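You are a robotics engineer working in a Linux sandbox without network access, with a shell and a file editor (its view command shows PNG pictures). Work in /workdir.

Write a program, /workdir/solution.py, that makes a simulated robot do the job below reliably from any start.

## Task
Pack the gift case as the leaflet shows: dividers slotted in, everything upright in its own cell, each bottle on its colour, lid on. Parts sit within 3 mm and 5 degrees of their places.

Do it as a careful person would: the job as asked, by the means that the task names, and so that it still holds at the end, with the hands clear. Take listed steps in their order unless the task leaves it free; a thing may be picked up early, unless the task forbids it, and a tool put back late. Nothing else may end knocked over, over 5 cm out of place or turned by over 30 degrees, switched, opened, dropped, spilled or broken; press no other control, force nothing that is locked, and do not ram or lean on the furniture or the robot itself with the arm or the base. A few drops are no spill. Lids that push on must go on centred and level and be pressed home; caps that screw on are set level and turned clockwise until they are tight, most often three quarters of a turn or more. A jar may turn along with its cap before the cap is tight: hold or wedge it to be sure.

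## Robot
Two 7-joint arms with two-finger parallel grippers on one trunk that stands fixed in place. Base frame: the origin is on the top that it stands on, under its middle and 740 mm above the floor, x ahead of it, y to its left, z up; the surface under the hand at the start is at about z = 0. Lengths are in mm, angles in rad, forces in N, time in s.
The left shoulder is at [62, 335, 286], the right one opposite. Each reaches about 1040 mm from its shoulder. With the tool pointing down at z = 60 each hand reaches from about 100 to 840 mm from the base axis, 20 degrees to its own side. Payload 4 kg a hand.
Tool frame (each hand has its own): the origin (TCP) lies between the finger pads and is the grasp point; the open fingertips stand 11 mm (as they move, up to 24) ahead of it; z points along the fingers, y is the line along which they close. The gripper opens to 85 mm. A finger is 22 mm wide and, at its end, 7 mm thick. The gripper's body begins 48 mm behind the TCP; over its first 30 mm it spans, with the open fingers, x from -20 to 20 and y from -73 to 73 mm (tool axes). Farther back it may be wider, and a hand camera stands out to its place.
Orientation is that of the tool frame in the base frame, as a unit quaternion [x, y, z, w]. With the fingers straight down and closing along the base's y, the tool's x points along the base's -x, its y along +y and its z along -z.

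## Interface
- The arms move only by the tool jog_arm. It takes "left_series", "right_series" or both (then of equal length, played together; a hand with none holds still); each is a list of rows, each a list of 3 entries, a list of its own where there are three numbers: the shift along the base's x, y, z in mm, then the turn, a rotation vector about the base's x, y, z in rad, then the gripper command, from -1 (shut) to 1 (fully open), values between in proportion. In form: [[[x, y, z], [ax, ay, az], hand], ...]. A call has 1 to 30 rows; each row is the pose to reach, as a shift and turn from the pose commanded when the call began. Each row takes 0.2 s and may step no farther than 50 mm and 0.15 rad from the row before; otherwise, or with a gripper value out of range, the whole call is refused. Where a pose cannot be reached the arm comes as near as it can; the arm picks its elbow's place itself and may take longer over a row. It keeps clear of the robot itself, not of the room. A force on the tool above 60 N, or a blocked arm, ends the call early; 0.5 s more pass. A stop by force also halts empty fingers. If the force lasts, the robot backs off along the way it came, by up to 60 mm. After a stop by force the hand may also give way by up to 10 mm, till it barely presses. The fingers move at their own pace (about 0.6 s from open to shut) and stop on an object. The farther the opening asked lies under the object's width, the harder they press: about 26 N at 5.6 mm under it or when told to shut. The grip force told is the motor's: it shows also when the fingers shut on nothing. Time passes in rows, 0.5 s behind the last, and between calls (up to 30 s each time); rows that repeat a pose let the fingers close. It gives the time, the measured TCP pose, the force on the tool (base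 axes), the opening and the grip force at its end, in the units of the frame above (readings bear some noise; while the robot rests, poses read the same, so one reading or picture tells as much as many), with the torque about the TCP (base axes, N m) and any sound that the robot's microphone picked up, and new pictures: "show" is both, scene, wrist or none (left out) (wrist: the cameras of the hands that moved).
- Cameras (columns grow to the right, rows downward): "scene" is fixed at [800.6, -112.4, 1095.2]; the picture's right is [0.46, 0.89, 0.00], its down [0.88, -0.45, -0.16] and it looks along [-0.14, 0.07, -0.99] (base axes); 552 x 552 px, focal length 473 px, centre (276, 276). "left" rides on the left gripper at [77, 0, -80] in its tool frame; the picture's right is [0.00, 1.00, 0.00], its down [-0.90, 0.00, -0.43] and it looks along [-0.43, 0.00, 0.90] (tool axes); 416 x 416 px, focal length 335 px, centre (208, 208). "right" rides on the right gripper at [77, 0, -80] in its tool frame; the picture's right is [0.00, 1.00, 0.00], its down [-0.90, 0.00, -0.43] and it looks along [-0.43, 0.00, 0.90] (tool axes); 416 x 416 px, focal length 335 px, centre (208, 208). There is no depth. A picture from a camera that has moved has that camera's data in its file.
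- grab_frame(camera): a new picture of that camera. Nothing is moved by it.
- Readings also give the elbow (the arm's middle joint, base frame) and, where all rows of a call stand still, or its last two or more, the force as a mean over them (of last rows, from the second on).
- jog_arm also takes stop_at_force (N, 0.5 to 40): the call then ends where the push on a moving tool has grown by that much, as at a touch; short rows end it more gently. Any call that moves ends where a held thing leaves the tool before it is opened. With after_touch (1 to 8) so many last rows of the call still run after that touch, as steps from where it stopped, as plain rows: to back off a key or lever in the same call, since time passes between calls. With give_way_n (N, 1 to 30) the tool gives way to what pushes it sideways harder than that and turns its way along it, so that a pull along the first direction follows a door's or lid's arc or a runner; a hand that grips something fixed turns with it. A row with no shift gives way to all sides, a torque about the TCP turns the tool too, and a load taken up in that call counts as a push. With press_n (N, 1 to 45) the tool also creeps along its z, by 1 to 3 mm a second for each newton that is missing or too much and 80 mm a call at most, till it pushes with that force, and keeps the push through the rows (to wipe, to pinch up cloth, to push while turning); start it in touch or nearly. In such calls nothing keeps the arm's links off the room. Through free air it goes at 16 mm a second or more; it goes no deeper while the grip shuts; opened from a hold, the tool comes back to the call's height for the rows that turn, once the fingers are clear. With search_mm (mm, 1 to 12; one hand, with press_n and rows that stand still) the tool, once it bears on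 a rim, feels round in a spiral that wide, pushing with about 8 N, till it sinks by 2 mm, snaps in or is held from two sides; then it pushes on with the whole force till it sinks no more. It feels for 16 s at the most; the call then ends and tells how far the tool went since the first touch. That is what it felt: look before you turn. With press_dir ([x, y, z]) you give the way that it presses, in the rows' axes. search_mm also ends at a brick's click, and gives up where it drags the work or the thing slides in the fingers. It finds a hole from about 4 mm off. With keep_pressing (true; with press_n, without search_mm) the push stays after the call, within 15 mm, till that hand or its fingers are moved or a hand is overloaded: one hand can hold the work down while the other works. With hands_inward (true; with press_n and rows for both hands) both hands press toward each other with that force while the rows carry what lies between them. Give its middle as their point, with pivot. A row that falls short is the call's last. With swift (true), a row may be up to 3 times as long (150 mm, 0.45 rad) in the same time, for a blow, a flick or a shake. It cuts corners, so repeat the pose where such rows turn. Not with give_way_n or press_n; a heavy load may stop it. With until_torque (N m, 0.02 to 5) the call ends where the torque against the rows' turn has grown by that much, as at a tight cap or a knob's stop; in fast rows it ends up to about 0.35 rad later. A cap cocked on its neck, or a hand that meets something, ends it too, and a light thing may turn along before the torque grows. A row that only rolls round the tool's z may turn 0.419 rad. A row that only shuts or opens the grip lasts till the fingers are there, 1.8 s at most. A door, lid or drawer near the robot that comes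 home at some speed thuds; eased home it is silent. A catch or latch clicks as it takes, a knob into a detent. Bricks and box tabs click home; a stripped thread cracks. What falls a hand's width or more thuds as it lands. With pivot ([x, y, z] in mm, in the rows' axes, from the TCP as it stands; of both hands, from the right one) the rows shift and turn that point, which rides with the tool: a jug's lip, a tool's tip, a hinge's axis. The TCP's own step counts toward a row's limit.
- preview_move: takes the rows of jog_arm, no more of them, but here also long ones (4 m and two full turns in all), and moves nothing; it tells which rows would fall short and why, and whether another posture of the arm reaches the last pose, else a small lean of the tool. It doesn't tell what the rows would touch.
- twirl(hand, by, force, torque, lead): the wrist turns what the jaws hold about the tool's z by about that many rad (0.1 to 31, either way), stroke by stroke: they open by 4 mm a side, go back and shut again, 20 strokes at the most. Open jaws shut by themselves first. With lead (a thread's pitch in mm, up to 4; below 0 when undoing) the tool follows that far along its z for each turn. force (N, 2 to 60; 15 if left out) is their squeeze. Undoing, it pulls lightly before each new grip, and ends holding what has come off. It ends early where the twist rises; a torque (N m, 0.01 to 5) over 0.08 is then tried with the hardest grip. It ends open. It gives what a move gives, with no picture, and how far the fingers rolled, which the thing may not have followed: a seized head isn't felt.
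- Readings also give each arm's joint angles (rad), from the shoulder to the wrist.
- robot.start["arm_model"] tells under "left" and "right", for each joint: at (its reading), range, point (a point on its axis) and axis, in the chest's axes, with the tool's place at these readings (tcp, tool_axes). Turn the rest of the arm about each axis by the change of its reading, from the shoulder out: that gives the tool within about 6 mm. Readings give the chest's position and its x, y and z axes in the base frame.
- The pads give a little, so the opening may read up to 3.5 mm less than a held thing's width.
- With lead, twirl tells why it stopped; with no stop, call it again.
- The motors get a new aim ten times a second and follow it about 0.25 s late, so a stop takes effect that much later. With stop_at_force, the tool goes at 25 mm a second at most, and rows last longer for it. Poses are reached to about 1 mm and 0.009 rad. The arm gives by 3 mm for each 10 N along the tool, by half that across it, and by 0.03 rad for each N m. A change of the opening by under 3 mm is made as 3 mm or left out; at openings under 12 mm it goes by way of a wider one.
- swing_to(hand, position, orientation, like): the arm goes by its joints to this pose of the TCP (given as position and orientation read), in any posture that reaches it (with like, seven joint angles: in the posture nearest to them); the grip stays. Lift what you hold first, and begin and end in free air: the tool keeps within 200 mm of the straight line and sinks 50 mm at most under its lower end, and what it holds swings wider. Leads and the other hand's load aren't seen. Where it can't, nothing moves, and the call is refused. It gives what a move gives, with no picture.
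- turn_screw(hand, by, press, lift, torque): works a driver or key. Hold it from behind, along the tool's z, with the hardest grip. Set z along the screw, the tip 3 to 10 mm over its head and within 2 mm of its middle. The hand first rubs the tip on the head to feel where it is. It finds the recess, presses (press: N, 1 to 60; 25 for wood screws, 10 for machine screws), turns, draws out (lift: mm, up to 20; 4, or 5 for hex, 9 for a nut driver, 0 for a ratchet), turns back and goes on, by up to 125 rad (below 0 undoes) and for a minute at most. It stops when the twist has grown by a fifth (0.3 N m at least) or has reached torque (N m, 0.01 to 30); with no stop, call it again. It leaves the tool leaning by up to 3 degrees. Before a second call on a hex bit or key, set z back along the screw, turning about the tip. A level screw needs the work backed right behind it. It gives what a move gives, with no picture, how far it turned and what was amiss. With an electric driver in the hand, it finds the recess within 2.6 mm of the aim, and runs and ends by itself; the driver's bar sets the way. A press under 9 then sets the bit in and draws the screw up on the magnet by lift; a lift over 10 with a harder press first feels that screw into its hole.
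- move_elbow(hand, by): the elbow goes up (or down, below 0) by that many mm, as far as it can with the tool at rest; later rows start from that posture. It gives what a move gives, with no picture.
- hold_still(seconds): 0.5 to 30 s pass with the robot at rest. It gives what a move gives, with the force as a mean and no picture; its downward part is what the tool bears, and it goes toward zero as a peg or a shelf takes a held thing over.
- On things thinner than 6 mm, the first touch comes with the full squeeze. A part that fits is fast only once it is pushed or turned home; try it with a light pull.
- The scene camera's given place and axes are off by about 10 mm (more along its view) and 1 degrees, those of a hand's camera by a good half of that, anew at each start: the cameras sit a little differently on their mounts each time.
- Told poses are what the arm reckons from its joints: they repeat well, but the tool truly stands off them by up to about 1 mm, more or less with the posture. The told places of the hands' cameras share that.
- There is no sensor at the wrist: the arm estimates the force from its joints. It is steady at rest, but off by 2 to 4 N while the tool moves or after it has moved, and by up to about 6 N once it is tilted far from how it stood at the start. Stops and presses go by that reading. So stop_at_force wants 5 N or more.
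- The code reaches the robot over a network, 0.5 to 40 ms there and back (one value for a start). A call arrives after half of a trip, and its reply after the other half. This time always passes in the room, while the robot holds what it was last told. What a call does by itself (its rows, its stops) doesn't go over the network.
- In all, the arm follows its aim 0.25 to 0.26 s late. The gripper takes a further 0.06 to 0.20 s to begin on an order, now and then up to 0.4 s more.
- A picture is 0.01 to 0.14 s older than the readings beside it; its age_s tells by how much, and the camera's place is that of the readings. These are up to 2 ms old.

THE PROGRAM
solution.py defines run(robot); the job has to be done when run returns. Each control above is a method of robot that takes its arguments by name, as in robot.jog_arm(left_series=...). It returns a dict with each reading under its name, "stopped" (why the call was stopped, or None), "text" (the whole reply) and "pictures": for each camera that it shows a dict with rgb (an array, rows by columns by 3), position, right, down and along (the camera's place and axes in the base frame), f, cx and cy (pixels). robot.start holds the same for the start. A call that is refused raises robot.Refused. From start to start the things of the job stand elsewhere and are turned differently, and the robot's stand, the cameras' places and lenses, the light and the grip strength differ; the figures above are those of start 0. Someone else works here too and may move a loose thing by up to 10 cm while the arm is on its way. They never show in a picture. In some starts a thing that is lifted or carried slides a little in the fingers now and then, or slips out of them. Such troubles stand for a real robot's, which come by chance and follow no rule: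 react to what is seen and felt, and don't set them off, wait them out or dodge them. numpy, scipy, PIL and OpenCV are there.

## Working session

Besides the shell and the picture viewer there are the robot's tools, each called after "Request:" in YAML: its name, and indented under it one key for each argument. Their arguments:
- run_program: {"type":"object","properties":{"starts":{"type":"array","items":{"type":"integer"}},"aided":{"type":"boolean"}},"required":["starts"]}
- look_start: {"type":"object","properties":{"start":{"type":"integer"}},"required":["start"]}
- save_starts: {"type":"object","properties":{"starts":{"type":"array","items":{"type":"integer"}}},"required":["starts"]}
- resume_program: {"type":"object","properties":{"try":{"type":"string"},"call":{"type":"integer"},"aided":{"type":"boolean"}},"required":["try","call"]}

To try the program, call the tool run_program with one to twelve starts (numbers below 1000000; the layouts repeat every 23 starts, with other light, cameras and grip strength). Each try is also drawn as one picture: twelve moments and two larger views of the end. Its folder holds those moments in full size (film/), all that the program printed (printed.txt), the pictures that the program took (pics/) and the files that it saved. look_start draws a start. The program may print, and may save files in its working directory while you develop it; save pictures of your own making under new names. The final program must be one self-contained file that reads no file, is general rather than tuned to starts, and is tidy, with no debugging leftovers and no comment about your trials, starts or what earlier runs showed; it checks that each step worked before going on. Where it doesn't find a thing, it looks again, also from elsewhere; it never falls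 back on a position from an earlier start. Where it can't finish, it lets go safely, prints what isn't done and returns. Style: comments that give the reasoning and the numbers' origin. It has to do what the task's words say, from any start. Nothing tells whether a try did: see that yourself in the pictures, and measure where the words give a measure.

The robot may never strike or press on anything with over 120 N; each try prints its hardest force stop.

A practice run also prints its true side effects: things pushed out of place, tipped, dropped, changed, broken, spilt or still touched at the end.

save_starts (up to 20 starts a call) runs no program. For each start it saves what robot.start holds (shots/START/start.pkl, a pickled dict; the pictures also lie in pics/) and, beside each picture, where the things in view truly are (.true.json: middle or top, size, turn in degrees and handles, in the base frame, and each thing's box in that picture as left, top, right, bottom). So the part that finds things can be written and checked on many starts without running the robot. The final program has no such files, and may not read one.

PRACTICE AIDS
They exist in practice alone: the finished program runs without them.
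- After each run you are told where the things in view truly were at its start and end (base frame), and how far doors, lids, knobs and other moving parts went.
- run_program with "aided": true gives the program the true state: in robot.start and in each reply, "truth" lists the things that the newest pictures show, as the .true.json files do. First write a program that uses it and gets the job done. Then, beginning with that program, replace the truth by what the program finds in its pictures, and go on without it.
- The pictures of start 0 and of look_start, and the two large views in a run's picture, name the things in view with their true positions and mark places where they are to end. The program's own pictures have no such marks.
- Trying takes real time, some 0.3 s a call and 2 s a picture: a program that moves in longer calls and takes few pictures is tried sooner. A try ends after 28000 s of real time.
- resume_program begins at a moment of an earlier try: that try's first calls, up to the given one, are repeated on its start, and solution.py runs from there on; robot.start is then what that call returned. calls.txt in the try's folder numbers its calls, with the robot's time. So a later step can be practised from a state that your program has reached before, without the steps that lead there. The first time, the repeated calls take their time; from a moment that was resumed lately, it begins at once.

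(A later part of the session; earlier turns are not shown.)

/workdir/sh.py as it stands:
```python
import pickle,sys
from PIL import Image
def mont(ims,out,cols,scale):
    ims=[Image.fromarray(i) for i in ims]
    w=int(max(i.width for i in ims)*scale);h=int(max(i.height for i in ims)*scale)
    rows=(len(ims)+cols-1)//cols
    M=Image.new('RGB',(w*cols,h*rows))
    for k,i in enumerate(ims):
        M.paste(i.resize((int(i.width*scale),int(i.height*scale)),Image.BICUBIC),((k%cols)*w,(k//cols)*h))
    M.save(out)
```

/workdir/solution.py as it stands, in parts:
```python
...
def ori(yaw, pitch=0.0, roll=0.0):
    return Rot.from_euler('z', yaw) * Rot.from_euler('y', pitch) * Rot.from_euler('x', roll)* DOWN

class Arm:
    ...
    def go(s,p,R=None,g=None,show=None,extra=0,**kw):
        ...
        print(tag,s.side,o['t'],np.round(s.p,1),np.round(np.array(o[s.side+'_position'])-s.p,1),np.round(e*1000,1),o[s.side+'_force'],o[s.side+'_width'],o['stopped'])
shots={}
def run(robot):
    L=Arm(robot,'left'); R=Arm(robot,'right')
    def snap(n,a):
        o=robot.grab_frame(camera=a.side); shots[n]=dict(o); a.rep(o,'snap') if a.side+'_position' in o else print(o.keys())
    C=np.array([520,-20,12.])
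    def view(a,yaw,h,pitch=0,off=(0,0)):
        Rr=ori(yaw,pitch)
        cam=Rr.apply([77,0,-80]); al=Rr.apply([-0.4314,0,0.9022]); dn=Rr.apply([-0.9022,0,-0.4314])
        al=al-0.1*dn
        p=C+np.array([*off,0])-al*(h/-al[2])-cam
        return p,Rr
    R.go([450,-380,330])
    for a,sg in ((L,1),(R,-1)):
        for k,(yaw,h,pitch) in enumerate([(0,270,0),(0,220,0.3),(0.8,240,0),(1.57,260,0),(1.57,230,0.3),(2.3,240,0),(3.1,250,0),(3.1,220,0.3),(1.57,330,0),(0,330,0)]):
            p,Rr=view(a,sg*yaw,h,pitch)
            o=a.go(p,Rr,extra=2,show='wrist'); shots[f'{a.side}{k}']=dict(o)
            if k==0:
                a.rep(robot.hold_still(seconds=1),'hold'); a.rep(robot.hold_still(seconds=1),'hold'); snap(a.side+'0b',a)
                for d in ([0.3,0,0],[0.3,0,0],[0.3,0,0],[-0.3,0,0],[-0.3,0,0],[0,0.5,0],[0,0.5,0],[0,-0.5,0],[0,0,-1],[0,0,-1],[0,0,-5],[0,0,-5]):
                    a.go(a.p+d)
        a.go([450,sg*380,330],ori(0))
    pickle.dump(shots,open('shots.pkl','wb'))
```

```bash
cd /workdir; python3 - <<'E'
s=open('solution.py').read()
s=s[:s.index('shots={}')]
s+='''shots={}
def run(robot):
    L=Arm(robot,'left'); R=Arm(robot,'right')
    def look(a,name,C,yaw,dist,pitch=0,g=None):
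        Rr=ori(yaw,pitch)
        cam=Rr.apply([77,0,-80]); al=Rr.apply([-0.4314,0,0.9022]); dn=Rr.apply([-0.9022,0,-0.4314])
        p=np.array(C)-al*dist-cam
        print(name,p)
        o=a.go(p,Rr,g=g,extra=2,show='wrist'); shots[name]=dict(o)
    R.go([450,-380,330])
    look(L,'g0',[525,-140,55],np.pi/2,150,0.1)
    look(L,'g1',[525,80,55],np.pi/2,160,-0.45)
    look(L,'g2',[500,70,55],np.pi/2,160,-0.7)
    look(L,'g3',[570,-30,55],0,150,-0.3)
    L.go([525,100,230],ori(0))
    look(L,'b0',[558,254,60],0,190,-0.8)
    L.go([525,200,230],ori(0))
    look(L,'b1',[635,290,80],0,170,0)
    look(L,'b2',[608,398,80],0,170,-0.5)
    look(L,'b3',[635,290,70],np.pi/2,190,-0.3)
    look(L,'b4',[600,320,70],0,330,0.2)
    L.go([450,300,330],ori(0))
    look(R,'l0',[450,-320,90],0,260,0.2)
    look(R,'l1',[450,-320,90],-np.pi/2,260,0.0)
    look(R,'l2',[450,-320,70],-np.pi/2,260,-0.6)
    R.go([450,-320,250],ori(-np.pi/2))
    look(R,'l3',[450,-320,70],-np.pi,200,-0.5)
    R.go([560,-320,250],ori(-np.pi/2))
    look(R,'d0',[600,-320,60],-np.pi/2,260,0.2)
    look(R,'d1',[600,-320,60],-np.pi,200,-0.3)
    # the left camera looks at the right gripper
    R.go([560,-100,240],ori(-np.pi/2))
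    L.go([560,250,260],ori(np.pi/2))
    L.go([560,250,260],ori(np.pi))
    L.go([560,250,260],ori(1.5*np.pi))
    look(L,'f0',[560,-100,270],1.5*np.pi,230,-1.1)
    for k,g in enumerate((0.1,-0.3,-0.65,-1)):
        R.go(R.p,g=g,extra=3)
        o=L.go(L.p,show='wrist'); shots['f%d'%(k+1)]=dict(o)
    R.go(R.p,ori(-np.pi*0.99),g=-0.3)
    o=L.go(L.p,show='wrist'); shots['f5']=dict(o)
    pickle.dump(shots,open('shots.pkl','wb'))
'''
open('solution.py','w').write(s)
E
python3 - <<'E'
import numpy as np,sys
sys.path.insert(0,'/workdir')
from solution import ori
def look(C,yaw,dist,pitch=0):
        Rr=ori(yaw,pitch)
        cam=Rr.apply([77,0,-80]); al=Rr.apply([-0.4314,0,0.9022])
        p=np.array(C)-al*dist-cam
        print(p.round(),(p+cam).round(),(p+Rr.apply([0,0,12])).round())
look([525,-140,55],np.pi/2,150,0.1)
look([525,80,55],np.pi/2,160,-0.45)
look([500,70,55],np.pi/2,160,-0.7)
look([570,-30,55],0,150,-0.3)
look([558,254,60],0,190,-0.8)
look([635,290,80],0,170,0)
look([608,398,80],0,170,-0.5)
look([635,290,70],np.pi/2,190,-0.3)
look([450,-320,70],-np.pi/2,260,-0.6)
look([450,-320,70],-np.pi,200,-0.5)
look([600,-320,60],-np.pi,200,-0.3)
look([560,-100,270],1.5*np.pi,230,-1.1)
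E
```

```text
[ 525. -122.  109.] [ 525. -191.  196.] [ 525. -123.   97.]
[525.  59. 116.] [525. -45. 155.] [525.  64. 106.]
[500.  35. 109.] [500. -76. 121.] [500.  42. 100.]
[565. -30. 111.] [468. -30. 165.] [569. -30. 100.]
[489. 254. 120.] [378. 254. 121.] [498. 254. 112.]
[639. 290. 153.] [562. 290. 233.] [639. 290. 141.]
[576. 398. 146.] [470. 398. 179.] [582. 398. 136.]
[635. 258. 156.] [635. 161. 210.] [635. 262. 144.]
[ 450. -204.  178.] [450. -95. 200.] [ 450. -210.  168.]
[ 506. -320.  154.] [ 612. -320.  187.] [ 501. -320.  143.]
[ 639. -320.  153.] [ 736. -320.  207.] [ 635. -320.  142.]
[560.  24. 308.] [560. 130. 276.] [560.  13. 303.]
```

Request:
run_program:
  starts: [0]
  aided: true

```text
start 0: the program ran to its end; ended at 79 s after 36 calls; force stops 0; side effects: none; picture: runs/006_start0/film.png
truly, at the start (base frame, mm): long divider middle [560.0, -320.0, 36.0], turned 90.0 degrees; short divider middle [660.0, -385.0, 36.0], turned 90.0 degrees; short divider middle [660.0, -255.0, 36.0], turned 90.0 degrees; short divider middle [610.0, -385.0, 36.0], turned 90.0 degrees; short divider middle [610.0, -255.0, 36.0], turned 90.0 degrees; cherry gift bottle middle [558.0, 254.0, 55.0], turned 67.0 degrees; ginger gift bottle middle [429.0, -22.0, 55.0], turned 122.0 degrees; lemon gift bottle middle [448.0, 366.0, 55.0], turned -41.0 degrees; mint gift bottle middle [673.0, 348.0, 55.0], turned -170.0 degrees; vanilla gift bottle middle [528.0, 339.0, 55.0], turned -38.0 degrees; cinnamon gift bottle middle [646.0, 80.0, 55.0], turned -148.0 degrees; elderberry gift bottle middle [663.0, 236.0, 55.0], turned 177.0 degrees; lavender gift bottle middle [610.0, 156.0, 55.0], turned -48.0 degrees; recipe tube middle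 [608.0, 398.0, 53.0], turned -91.0 degrees; bar measure middle [635.0, 290.0, 51.0], turned 90.0 degrees; gift case lid middle [450.0, -320.0, 56.0], turned 90.0 degrees
truly, at the end (base frame, mm): long divider middle [560.0, -320.0, 36.0], turned 90.0 degrees; short divider middle [660.0, -385.0, 36.0], turned 90.0 degrees; short divider middle [660.0, -255.0, 36.0], turned 90.0 degrees; short divider middle [610.0, -385.0, 36.0], turned 90.0 degrees; short divider middle [610.0, -255.0, 36.0], turned 90.0 degrees; cherry gift bottle middle [558.0, 254.0, 55.0], turned 67.0 degrees; ginger gift bottle middle [429.0, -22.0, 55.0], turned 122.0 degrees; mint gift bottle middle [673.0, 348.0, 55.0], turned -170.0 degrees; vanilla gift bottle middle [528.0, 339.0, 55.0], turned -38.0 degrees; cinnamon gift bottle middle [646.0, 80.0, 55.0], turned -148.0 degrees; elderberry gift bottle middle [663.0, 236.0, 55.0], turned 177.0 degrees; lavender gift bottle middle [610.0, 156.0, 55.0], turned -48.0 degrees; recipe tube middle [608.0, 398.0, 53.0], turned -91.0 degrees; bar measure middle [635.0, 290.0, 51.0], turned 90.0 degrees; gift case lid middle [450.0, -320.0, 56.0], turned 90.0 degrees; gift case middle [525.0, -30.0, 33.0], turned 90.0 degrees
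 32.  0.] [3.1, -0.8, 0.5] 85.2 None
l0 [ 446.24565466 -320.          248.47685942]
 right 34.3 [ 446.2 -320.   248.5] [-0.   0.  -0.5] [0.2 0.3 2. ] [-0.1, -0.9, -1.4] 85.2 None
l1 [ 450.    -284.836  244.572]
 right 37.6 [ 450.  -284.8  244.6] [0.1 0.5 0.1] [ 0.  0. -0.] [-0.6, 0.0, -1.2] 85.2 None
l2 [ 450.         -203.69998204  177.71868873]
 right 39.5 [ 450.  -203.7  177.7] [ 0.1  1.2 -0. ] [-4.2 -4.5 -0.1] [0.6, 0.2, -3.1] 85.2 None
 right 41.2 [ 450. -320.  250.] [-0.1  0.8  0. ] [ 1.4 -4.2  2.8] [-0.4, 0.1, -1.4] 85.2 None
l3 [ 506.29746727 -320.          153.69532352]
 right 44.5 [ 506.3 -320.   153.7] [-0.2  0.1 -0.3] [0.5 1.1 1.9] [1.0, -0.4, -0.8] 85.2 None
 right 47.4 [ 560. -320.  250.] [-0.3  0.3 -0.1] [ 1.4 -4.2 -0. ] [-1.2, -0.1, -1.9] 85.2 None
d0 [ 600.         -316.24565466  218.47685942]
 right 48.7 [ 600.  -316.2  218.5] [ 0.2  0.  -0.3] [ 4.  -0.1  1.4] [-1.0, 0.1, -2.1] 85.2 None
d1 [ 638.54757218 -320.          153.21156945]
 right 52.1 [ 638.5 -320.   153.2] [ 0.1 -0.1 -0.2] [ 0.6 -0.9  4. ] [-0.3, 0.2, -0.3] 85.2 None
 right 55.1 [ 560. -100.  240.] [-0.3  0.1  0.1] [-1.4 -1.4  2.8] [0.6, 0.2, -2.2] 85.2 None
 left 58.0 [560. 250. 260.] [ 2.  -6.3  5.3] [-36.8   2.8   2.8] [1.0, -1.5, 1.0] 85.2 None
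 left 61.0 [560. 250. 260.] [ 1.7 -5.4  5.1] [  2. -34.   6.] [0.9, -1.9, -1.2] 85.2 None
 left 63.9 [560. 250. 260.] [ 1.3 -6.8  5.1] [29.7  1.4  0. ] [-0.8, -1.5, -0.9] 85.2 None
f0 [560.          23.71409866 308.0318171 ]
 left 66.4 [560.   23.7 308. ] [ 1.6 -5.6  5.1] [36.6 -4.4  1. ] [0.4, -1.0, -1.9] 85.2 None
 right 68.1 [ 560. -100.  240.] [0.2 0.  0. ] [-1.4 -1.4 -0. ] [-0.3, -1.3, -2.1] 47.2 None
 left 68.8 [560.   23.7 308. ] [ 1.4 -5.5  4.9] [34.7 -3.9 -0.9] [0.4, -1.0, -1.8] 85.2 None
 right 70.3 [ 560. -100.  240.] [ 0.1  0.  -0.1] [-2.8 -0.  -0. ] [-0.4, -1.4, -2.2] 30.0 None
 left 71.1 [560.   23.7 308. ] [ 1.4 -5.5  4.9] [34.7 -3.9 -0.9] [0.5, -1.0, -1.9] 85.2 None
 right 72.6 [ 560. -100.  240.] [ 0.1  0.  -0.1] [-2.8 -0.  -0. ] [-0.3, -1.5, -2.2] 15.2 None
 left 73.3 [560.   23.7 308. ] [ 1.4 -5.5  4.9] [34.7 -3.9 -0.9] [0.4, -1.0, -1.9] 85.2 None
 right 74.8 [ 560. -100.  240.] [ 0.1  0.  -0.2] [-2.8 -0.  -0. ] [-0.3, -1.5, -2.0] 0.0 None
 left 75.5 [560.   23.7 308. ] [ 1.4 -5.5  4.9] [34.7 -3.9 -0.9] [0.4, -1.1, -1.9] 85.2 None
 right 78.2 [ 560. -100.  240.] [ 0.1 -0.2 -0.1] [ 4.   2.1 -3.4] [0.3, 0.2, -1.6] 30.0 None
 left 79.0 [560.   23.7 308. ] [ 1.4 -5.5  4.9] [34.7 -3.9 -0.9] [0.4, -1.1, -1.8] 85.2 None
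```

```bash
cd /workdir; python3 - <<'E'
import pickle,glob
from sh import mont
d=sorted(glob.glob('runs/*'))[-1]
S=pickle.load(open(d+'/shots.pkl','rb'))
def im(k): 
    p=S[k]['pictures']; return p['right' if k[0] in 'ld' else 'left']['rgb']
mont([im(k) for k in ['g0','g1','g2','g3']],'v/a.png',2,1.8)
mont([im(k) for k in ['b0','b1','b2','b3','b4','l0','l1','l2','l3']],'v/b.png',3,1.3)
mont([im(k) for k in ['f0','f1','f2','f3','f4','f5']],'v/c.png',3,1.3)
for k in S:
    if k[0]=='f': print(k,S[k]['right_width'],S[k]['right_position'],S[k]['left_position'])
E
```

```text
f0 85.2 [559.8, -100.4, 239.8] [561.6, 18.1, 313.1]
f1 47.2 [560.1, -100.0, 239.9] [561.4, 18.2, 312.9]
f2 30.0 [560.1, -100.0, 239.9] [561.4, 18.2, 312.9]
f3 15.2 [560.2, -100.0, 239.9] [561.4, 18.2, 312.9]
f4 0.0 [560.1, -100.0, 239.8] [561.4, 18.2, 312.9]
f5 30.0 [560.1, -100.2, 240.0] [561.4, 18.2, 312.9]
```

View /workdir/v/a.png

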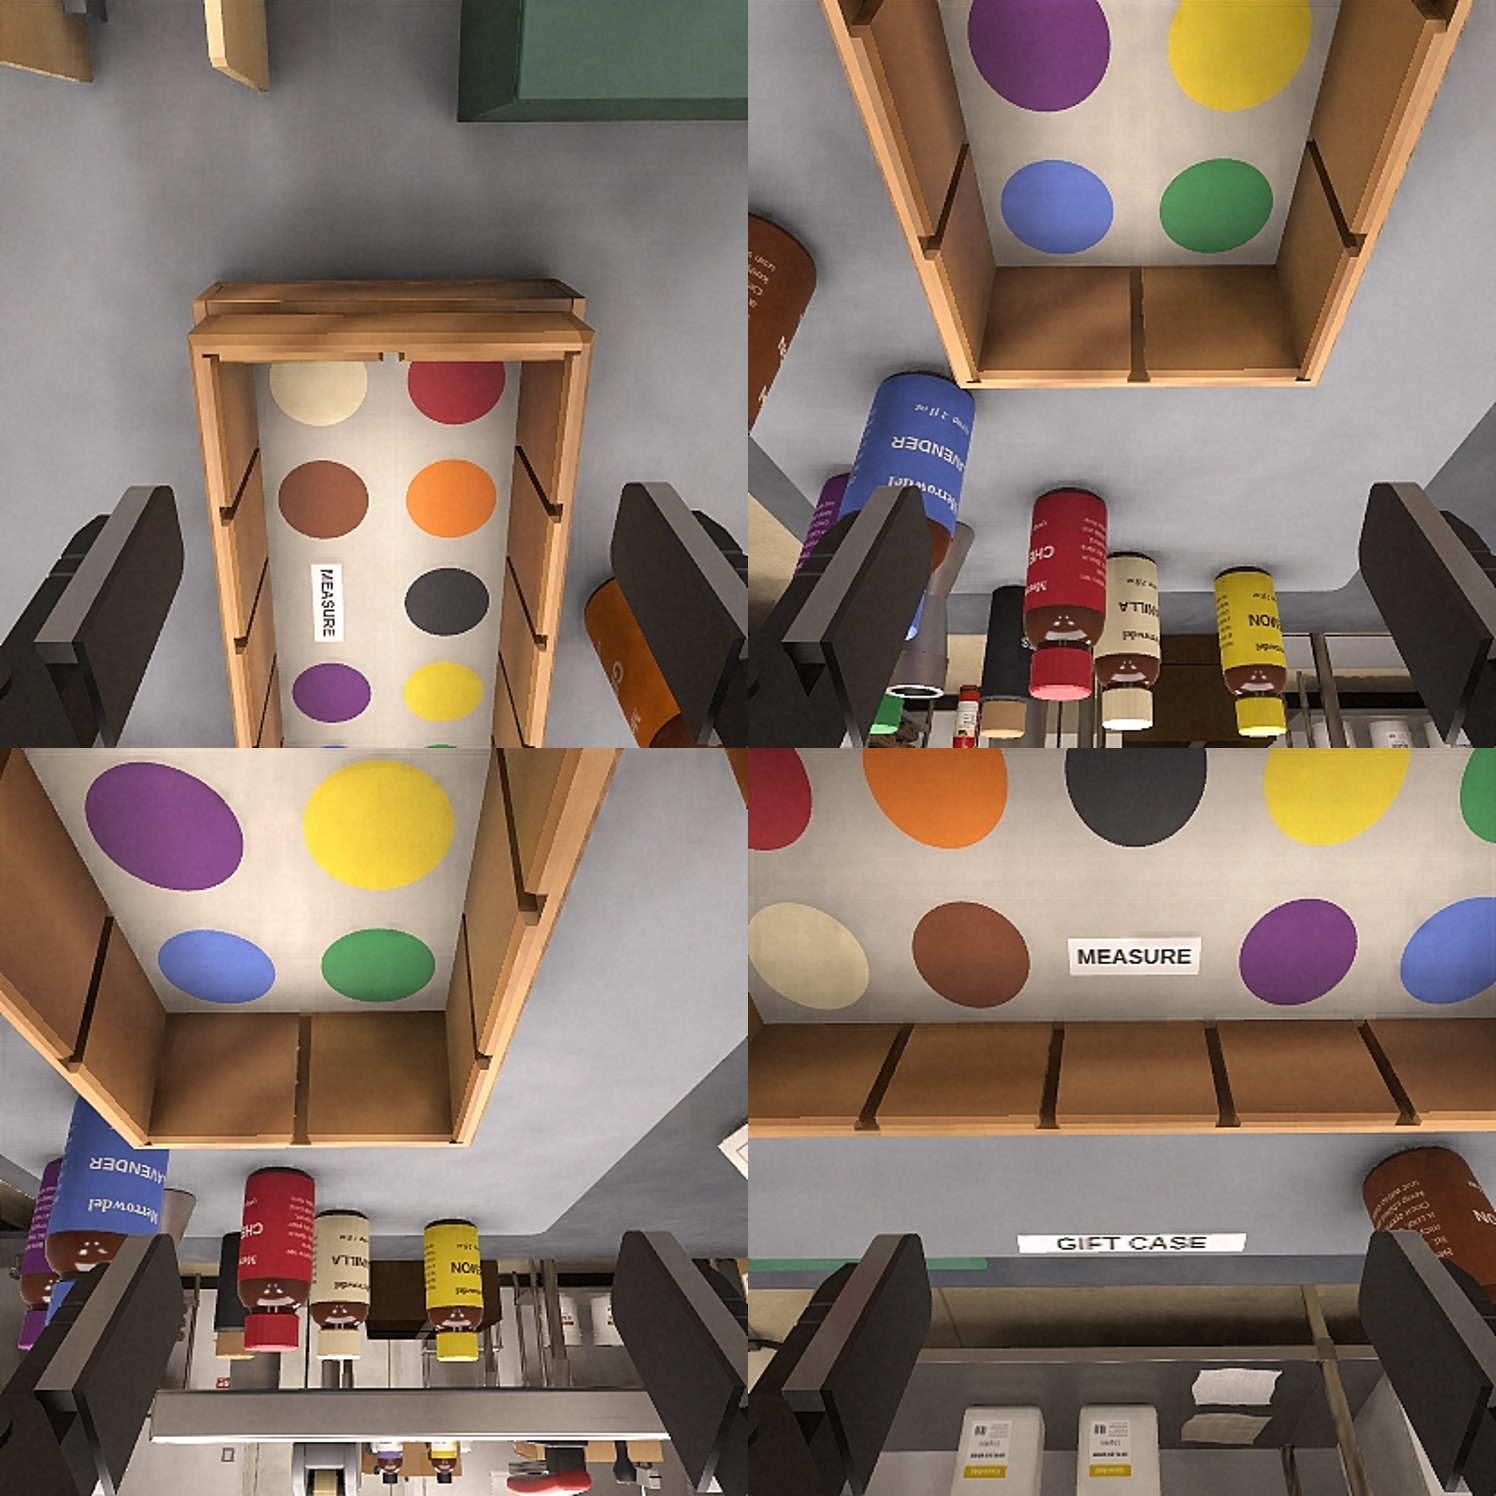

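View /workdir/v/b.png

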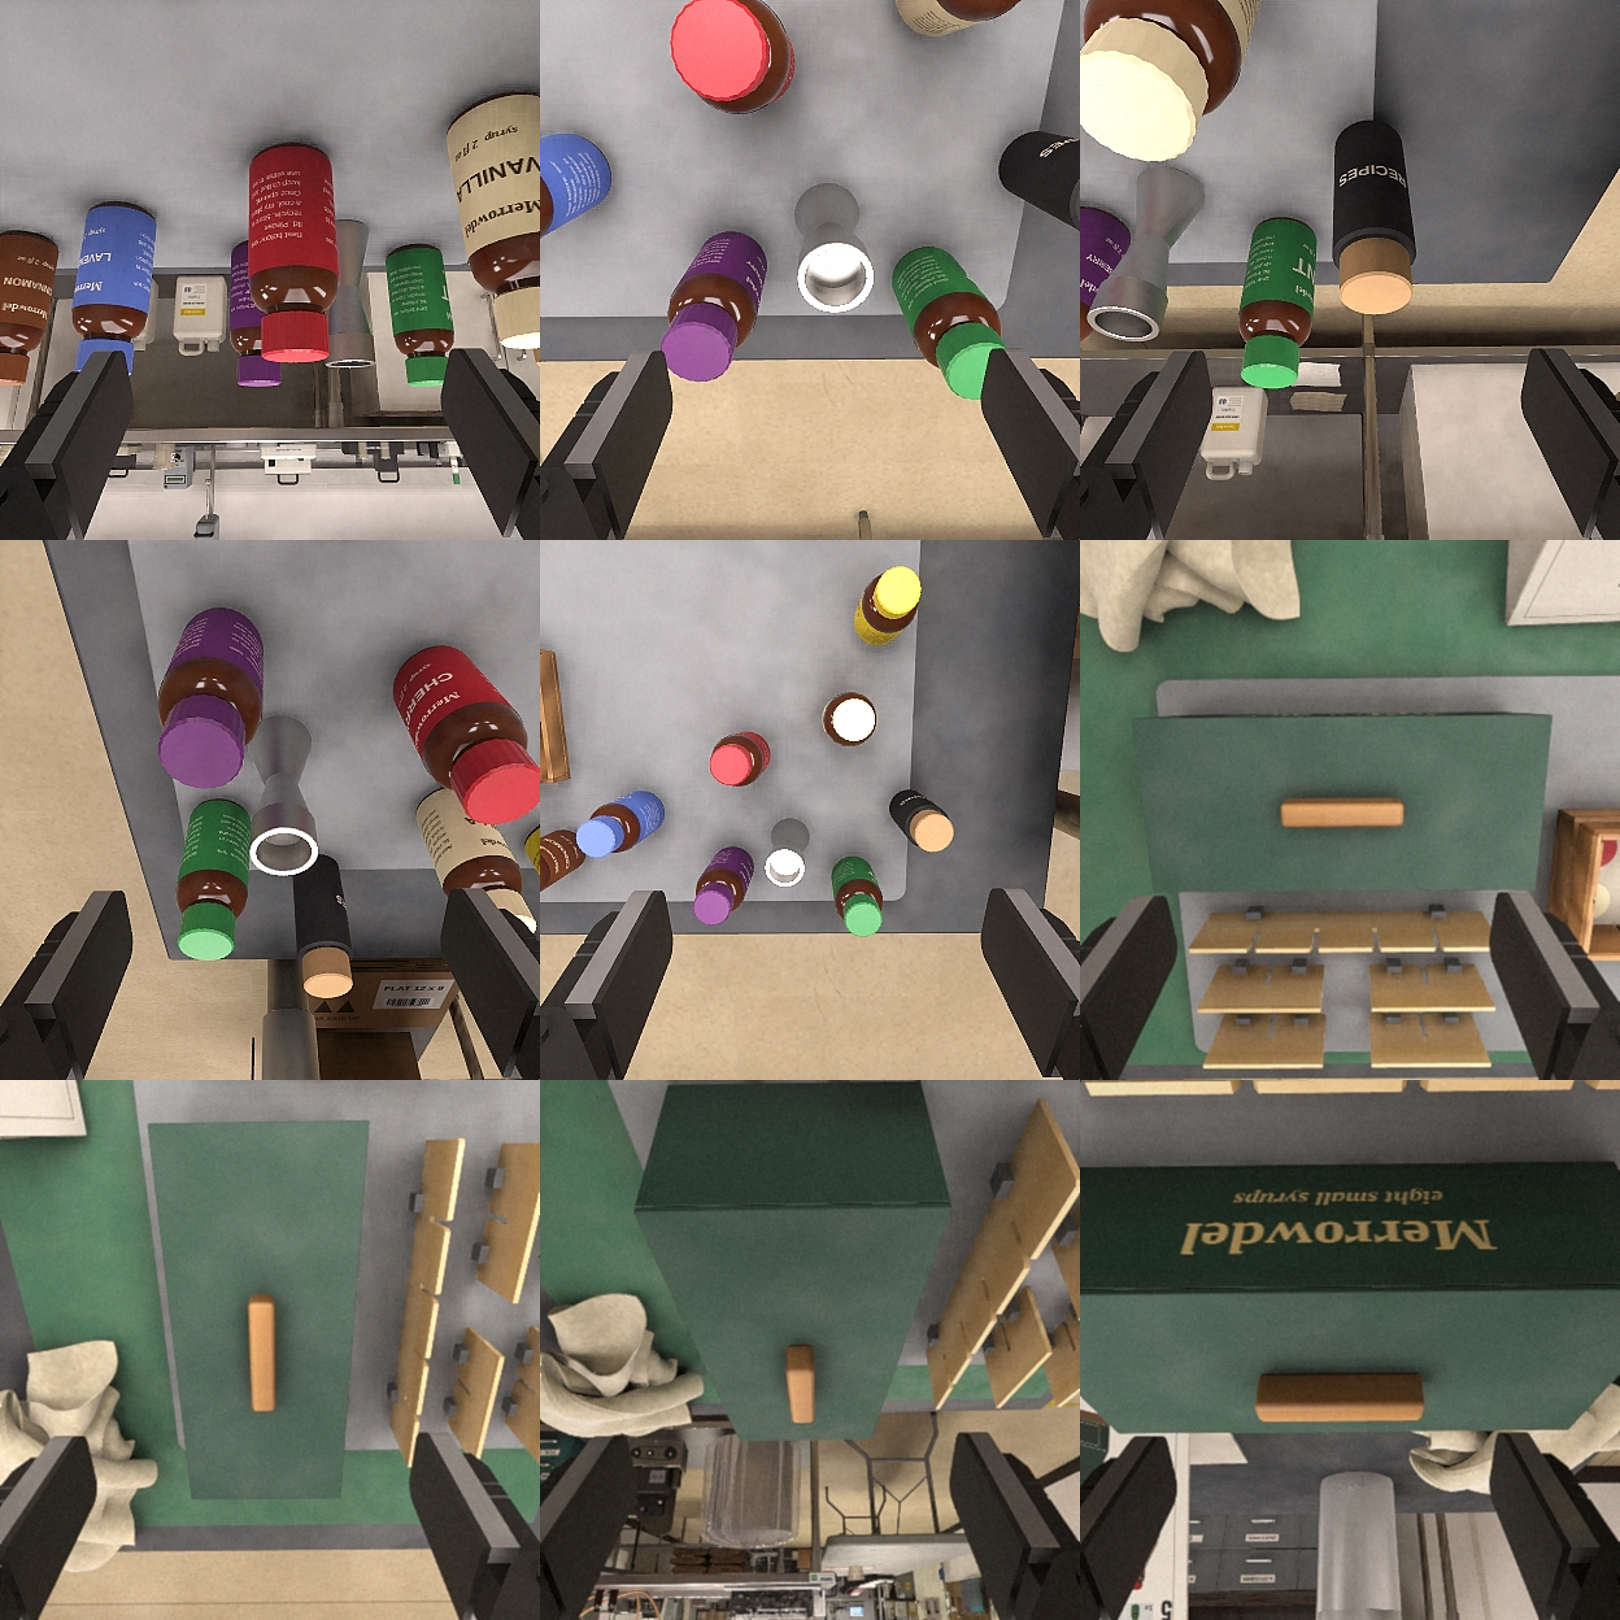

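View /workdir/v/c.png

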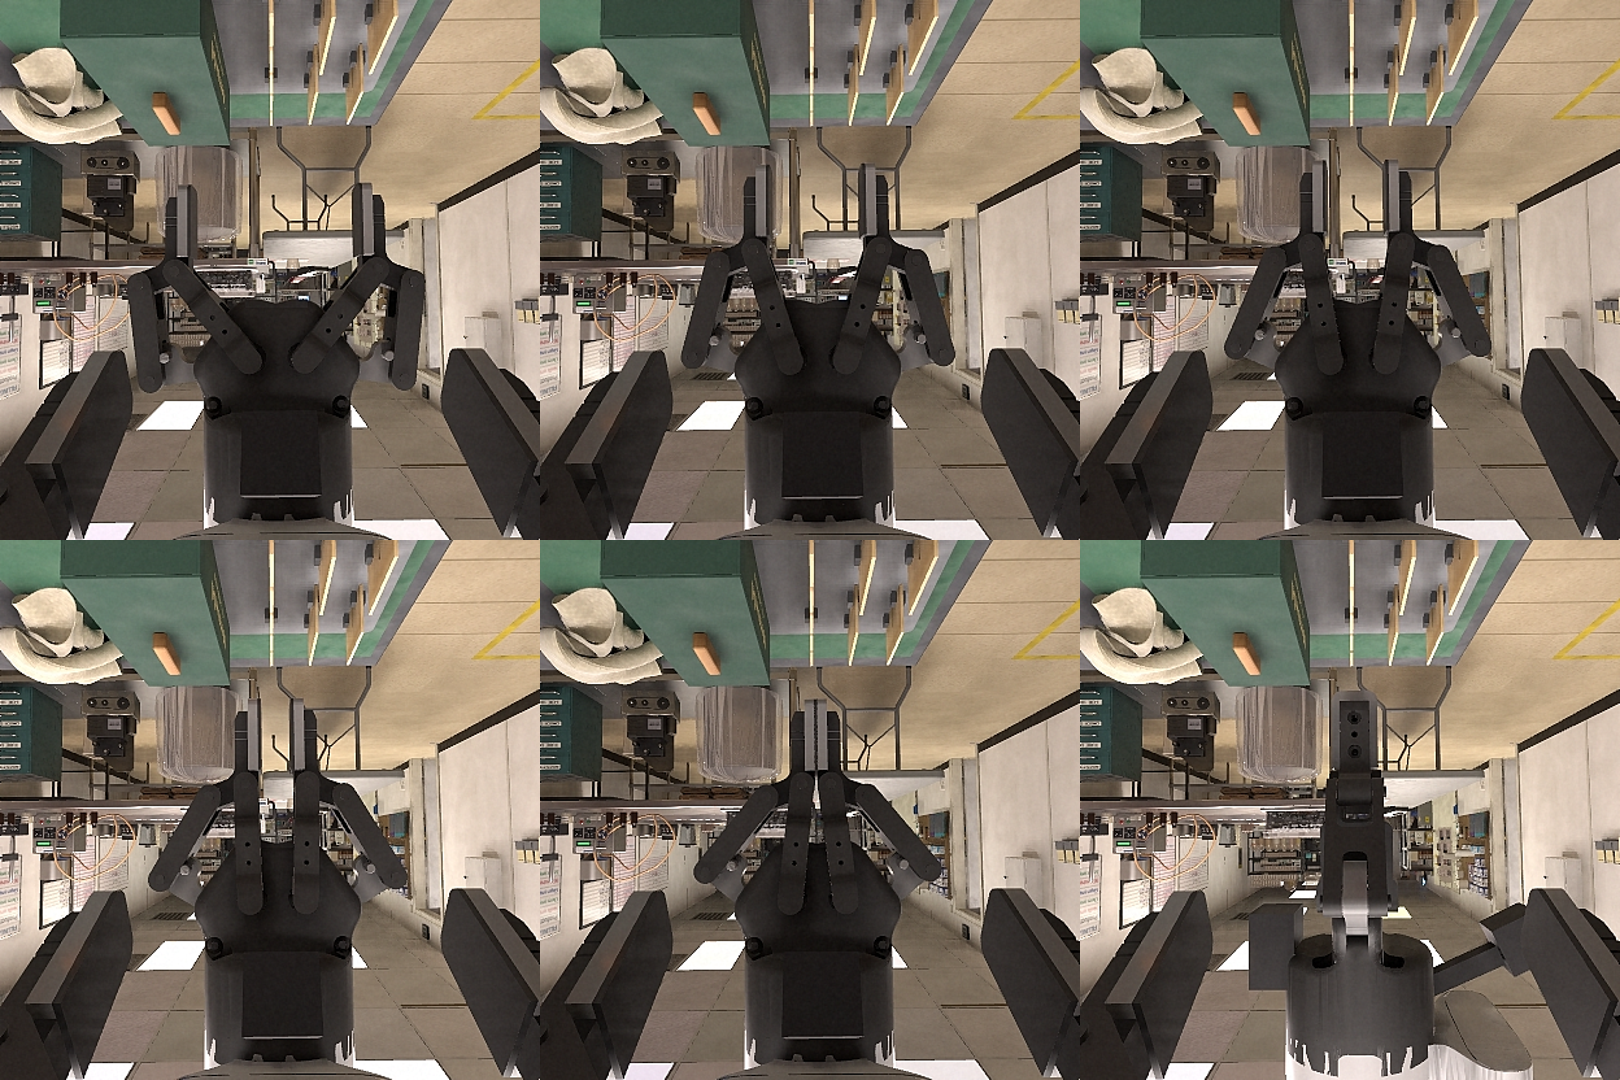

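```bash
cd /workdir; cat > geo.py <<'E'
import pickle,numpy as np,cv2
from scipy.spatial.transform import Rotation as Rot
np.set_printoptions(precision=2,suppress=True,linewidth=200)
M=np.array([[0,1,0],[-0.9022,0,-0.4314],[-0.4314,0,0.9022]]).T
MOUNT={'left':np.array([-3.928,0.982,-1.04,-0.003,-0.004,0.010]),'right':np.array([6.072,1.301,-1.118,0.003,-0.007,0.012])}
class Cam:
    def __init__(s,o,side):
        c=o['pictures'][side]; m=MOUNT[side]
        Rc=Rot.from_matrix(np.array([c['right'],c['down'],c['along']]).T).as_matrix()
        p=np.array(o[side+'_position'])+Rc@M.T@np.array([77,0,-80.])
        s.R=Rc@Rot.from_rotvec(m[3:]).as_matrix(); s.t=p+Rc@m[:3]; s.f=c['f']; s.rgb=c['rgb']
    def proj(s,P):
        q=(np.array(P,float)-s.t)@s.R; return q[...,:2]/q[...,2:]*s.f+207.5
    def rect(s,o,a,b,w,h,res):
        u,v=np.meshgrid(np.arange(0,w,1/res),np.arange(0,h,1/res))
        P=np.array(o)+u[...,None]*np.array(a)+v[...,None]*np.array(b)
        uv=s.proj(P).astype(np.float32)
        return cv2.remap(s.rgb,uv[...,0],uv[...,1],cv2.INTER_CUBIC)
def grid(im,res,step=10):
    im=im.copy()
    for x in range(0,im.shape[1],step*res): im[::3,x]=(0,255,255)
    for y in range(0,im.shape[0],step*res): im[y,::3]=(0,255,255)
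    return im
E
python3 - <<'E'
from geo import *
from sh import mont
S=pickle.load(open('runs/006_start0/shots.pkl','rb'))
ims=[]
def side(k,sd,xy,w=60,h=100,res=5):
    c=Cam(S[k],sd); d=np.r_[np.array(xy)-c.t[:2],0]; d/=np.linalg.norm(d); a=np.cross(d,[0,0,1])
    return grid(c.rect(np.r_[xy,108]-a*w/2,a,[0,0,-1],w,h+10,res),res)
ims+=[side('b0','left',(558,254)),side('b2','left',(608,398)),side('g1','left',(608,398)),side('b2','left',(635,290)),side('b0','left',(635,290))]
mont(ims,'v/a.png',5,1)
ims=[]
c=Cam(S['g3'],'left'); ims.append(grid(c.rect([525+43.5,-30-80,68],[0,1,0],[0,0,-1],160,60,5),5))
c=Cam(S['g1'],'left'); ims.append(grid(c.rect([525-80,-30+111,68],[1,0,0],[0,0,-1],160,60,5),5))
c=Cam(S['g0'],'left'); ims.append(grid(c.rect([525-80,-30-130,58],[1,0,0],[0,1,0],160,60,5),5))
S4=pickle.load(open('runs/004_start0/shots.pkl','rb'))
c=Cam(S['d1'],'right'); ims.append(grid(c.rect([661.5,-255-80,68],[0,1,0],[0,0,-1],160,65,5),5))
c=Cam(S['l3'],'right'); ims.append(grid(c.rect([450+54.5,-320-80,108],[0,1,0],[0,0,-1],160,65,5),5))
c=Cam(S['l2'],'right'); ims.append(grid(c.rect([450-80,-320+122,108],[1,0,0],[0,0,-1],160,105,5),5))
c=Cam(S['l0'],'right'); ims.append(grid(c.rect([450-30,-320-80,104],[0,1,0],[1,0,0],160,60,5),5))
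c=Cam(S['l0'],'right'); ims.append(grid(c.rect([558.5,-320-80,68],[0,1,0],[0,0,-1],160,65,5),5))
mont(ims,'v/b.png',2,1)
E
```

```text
(no output)
```

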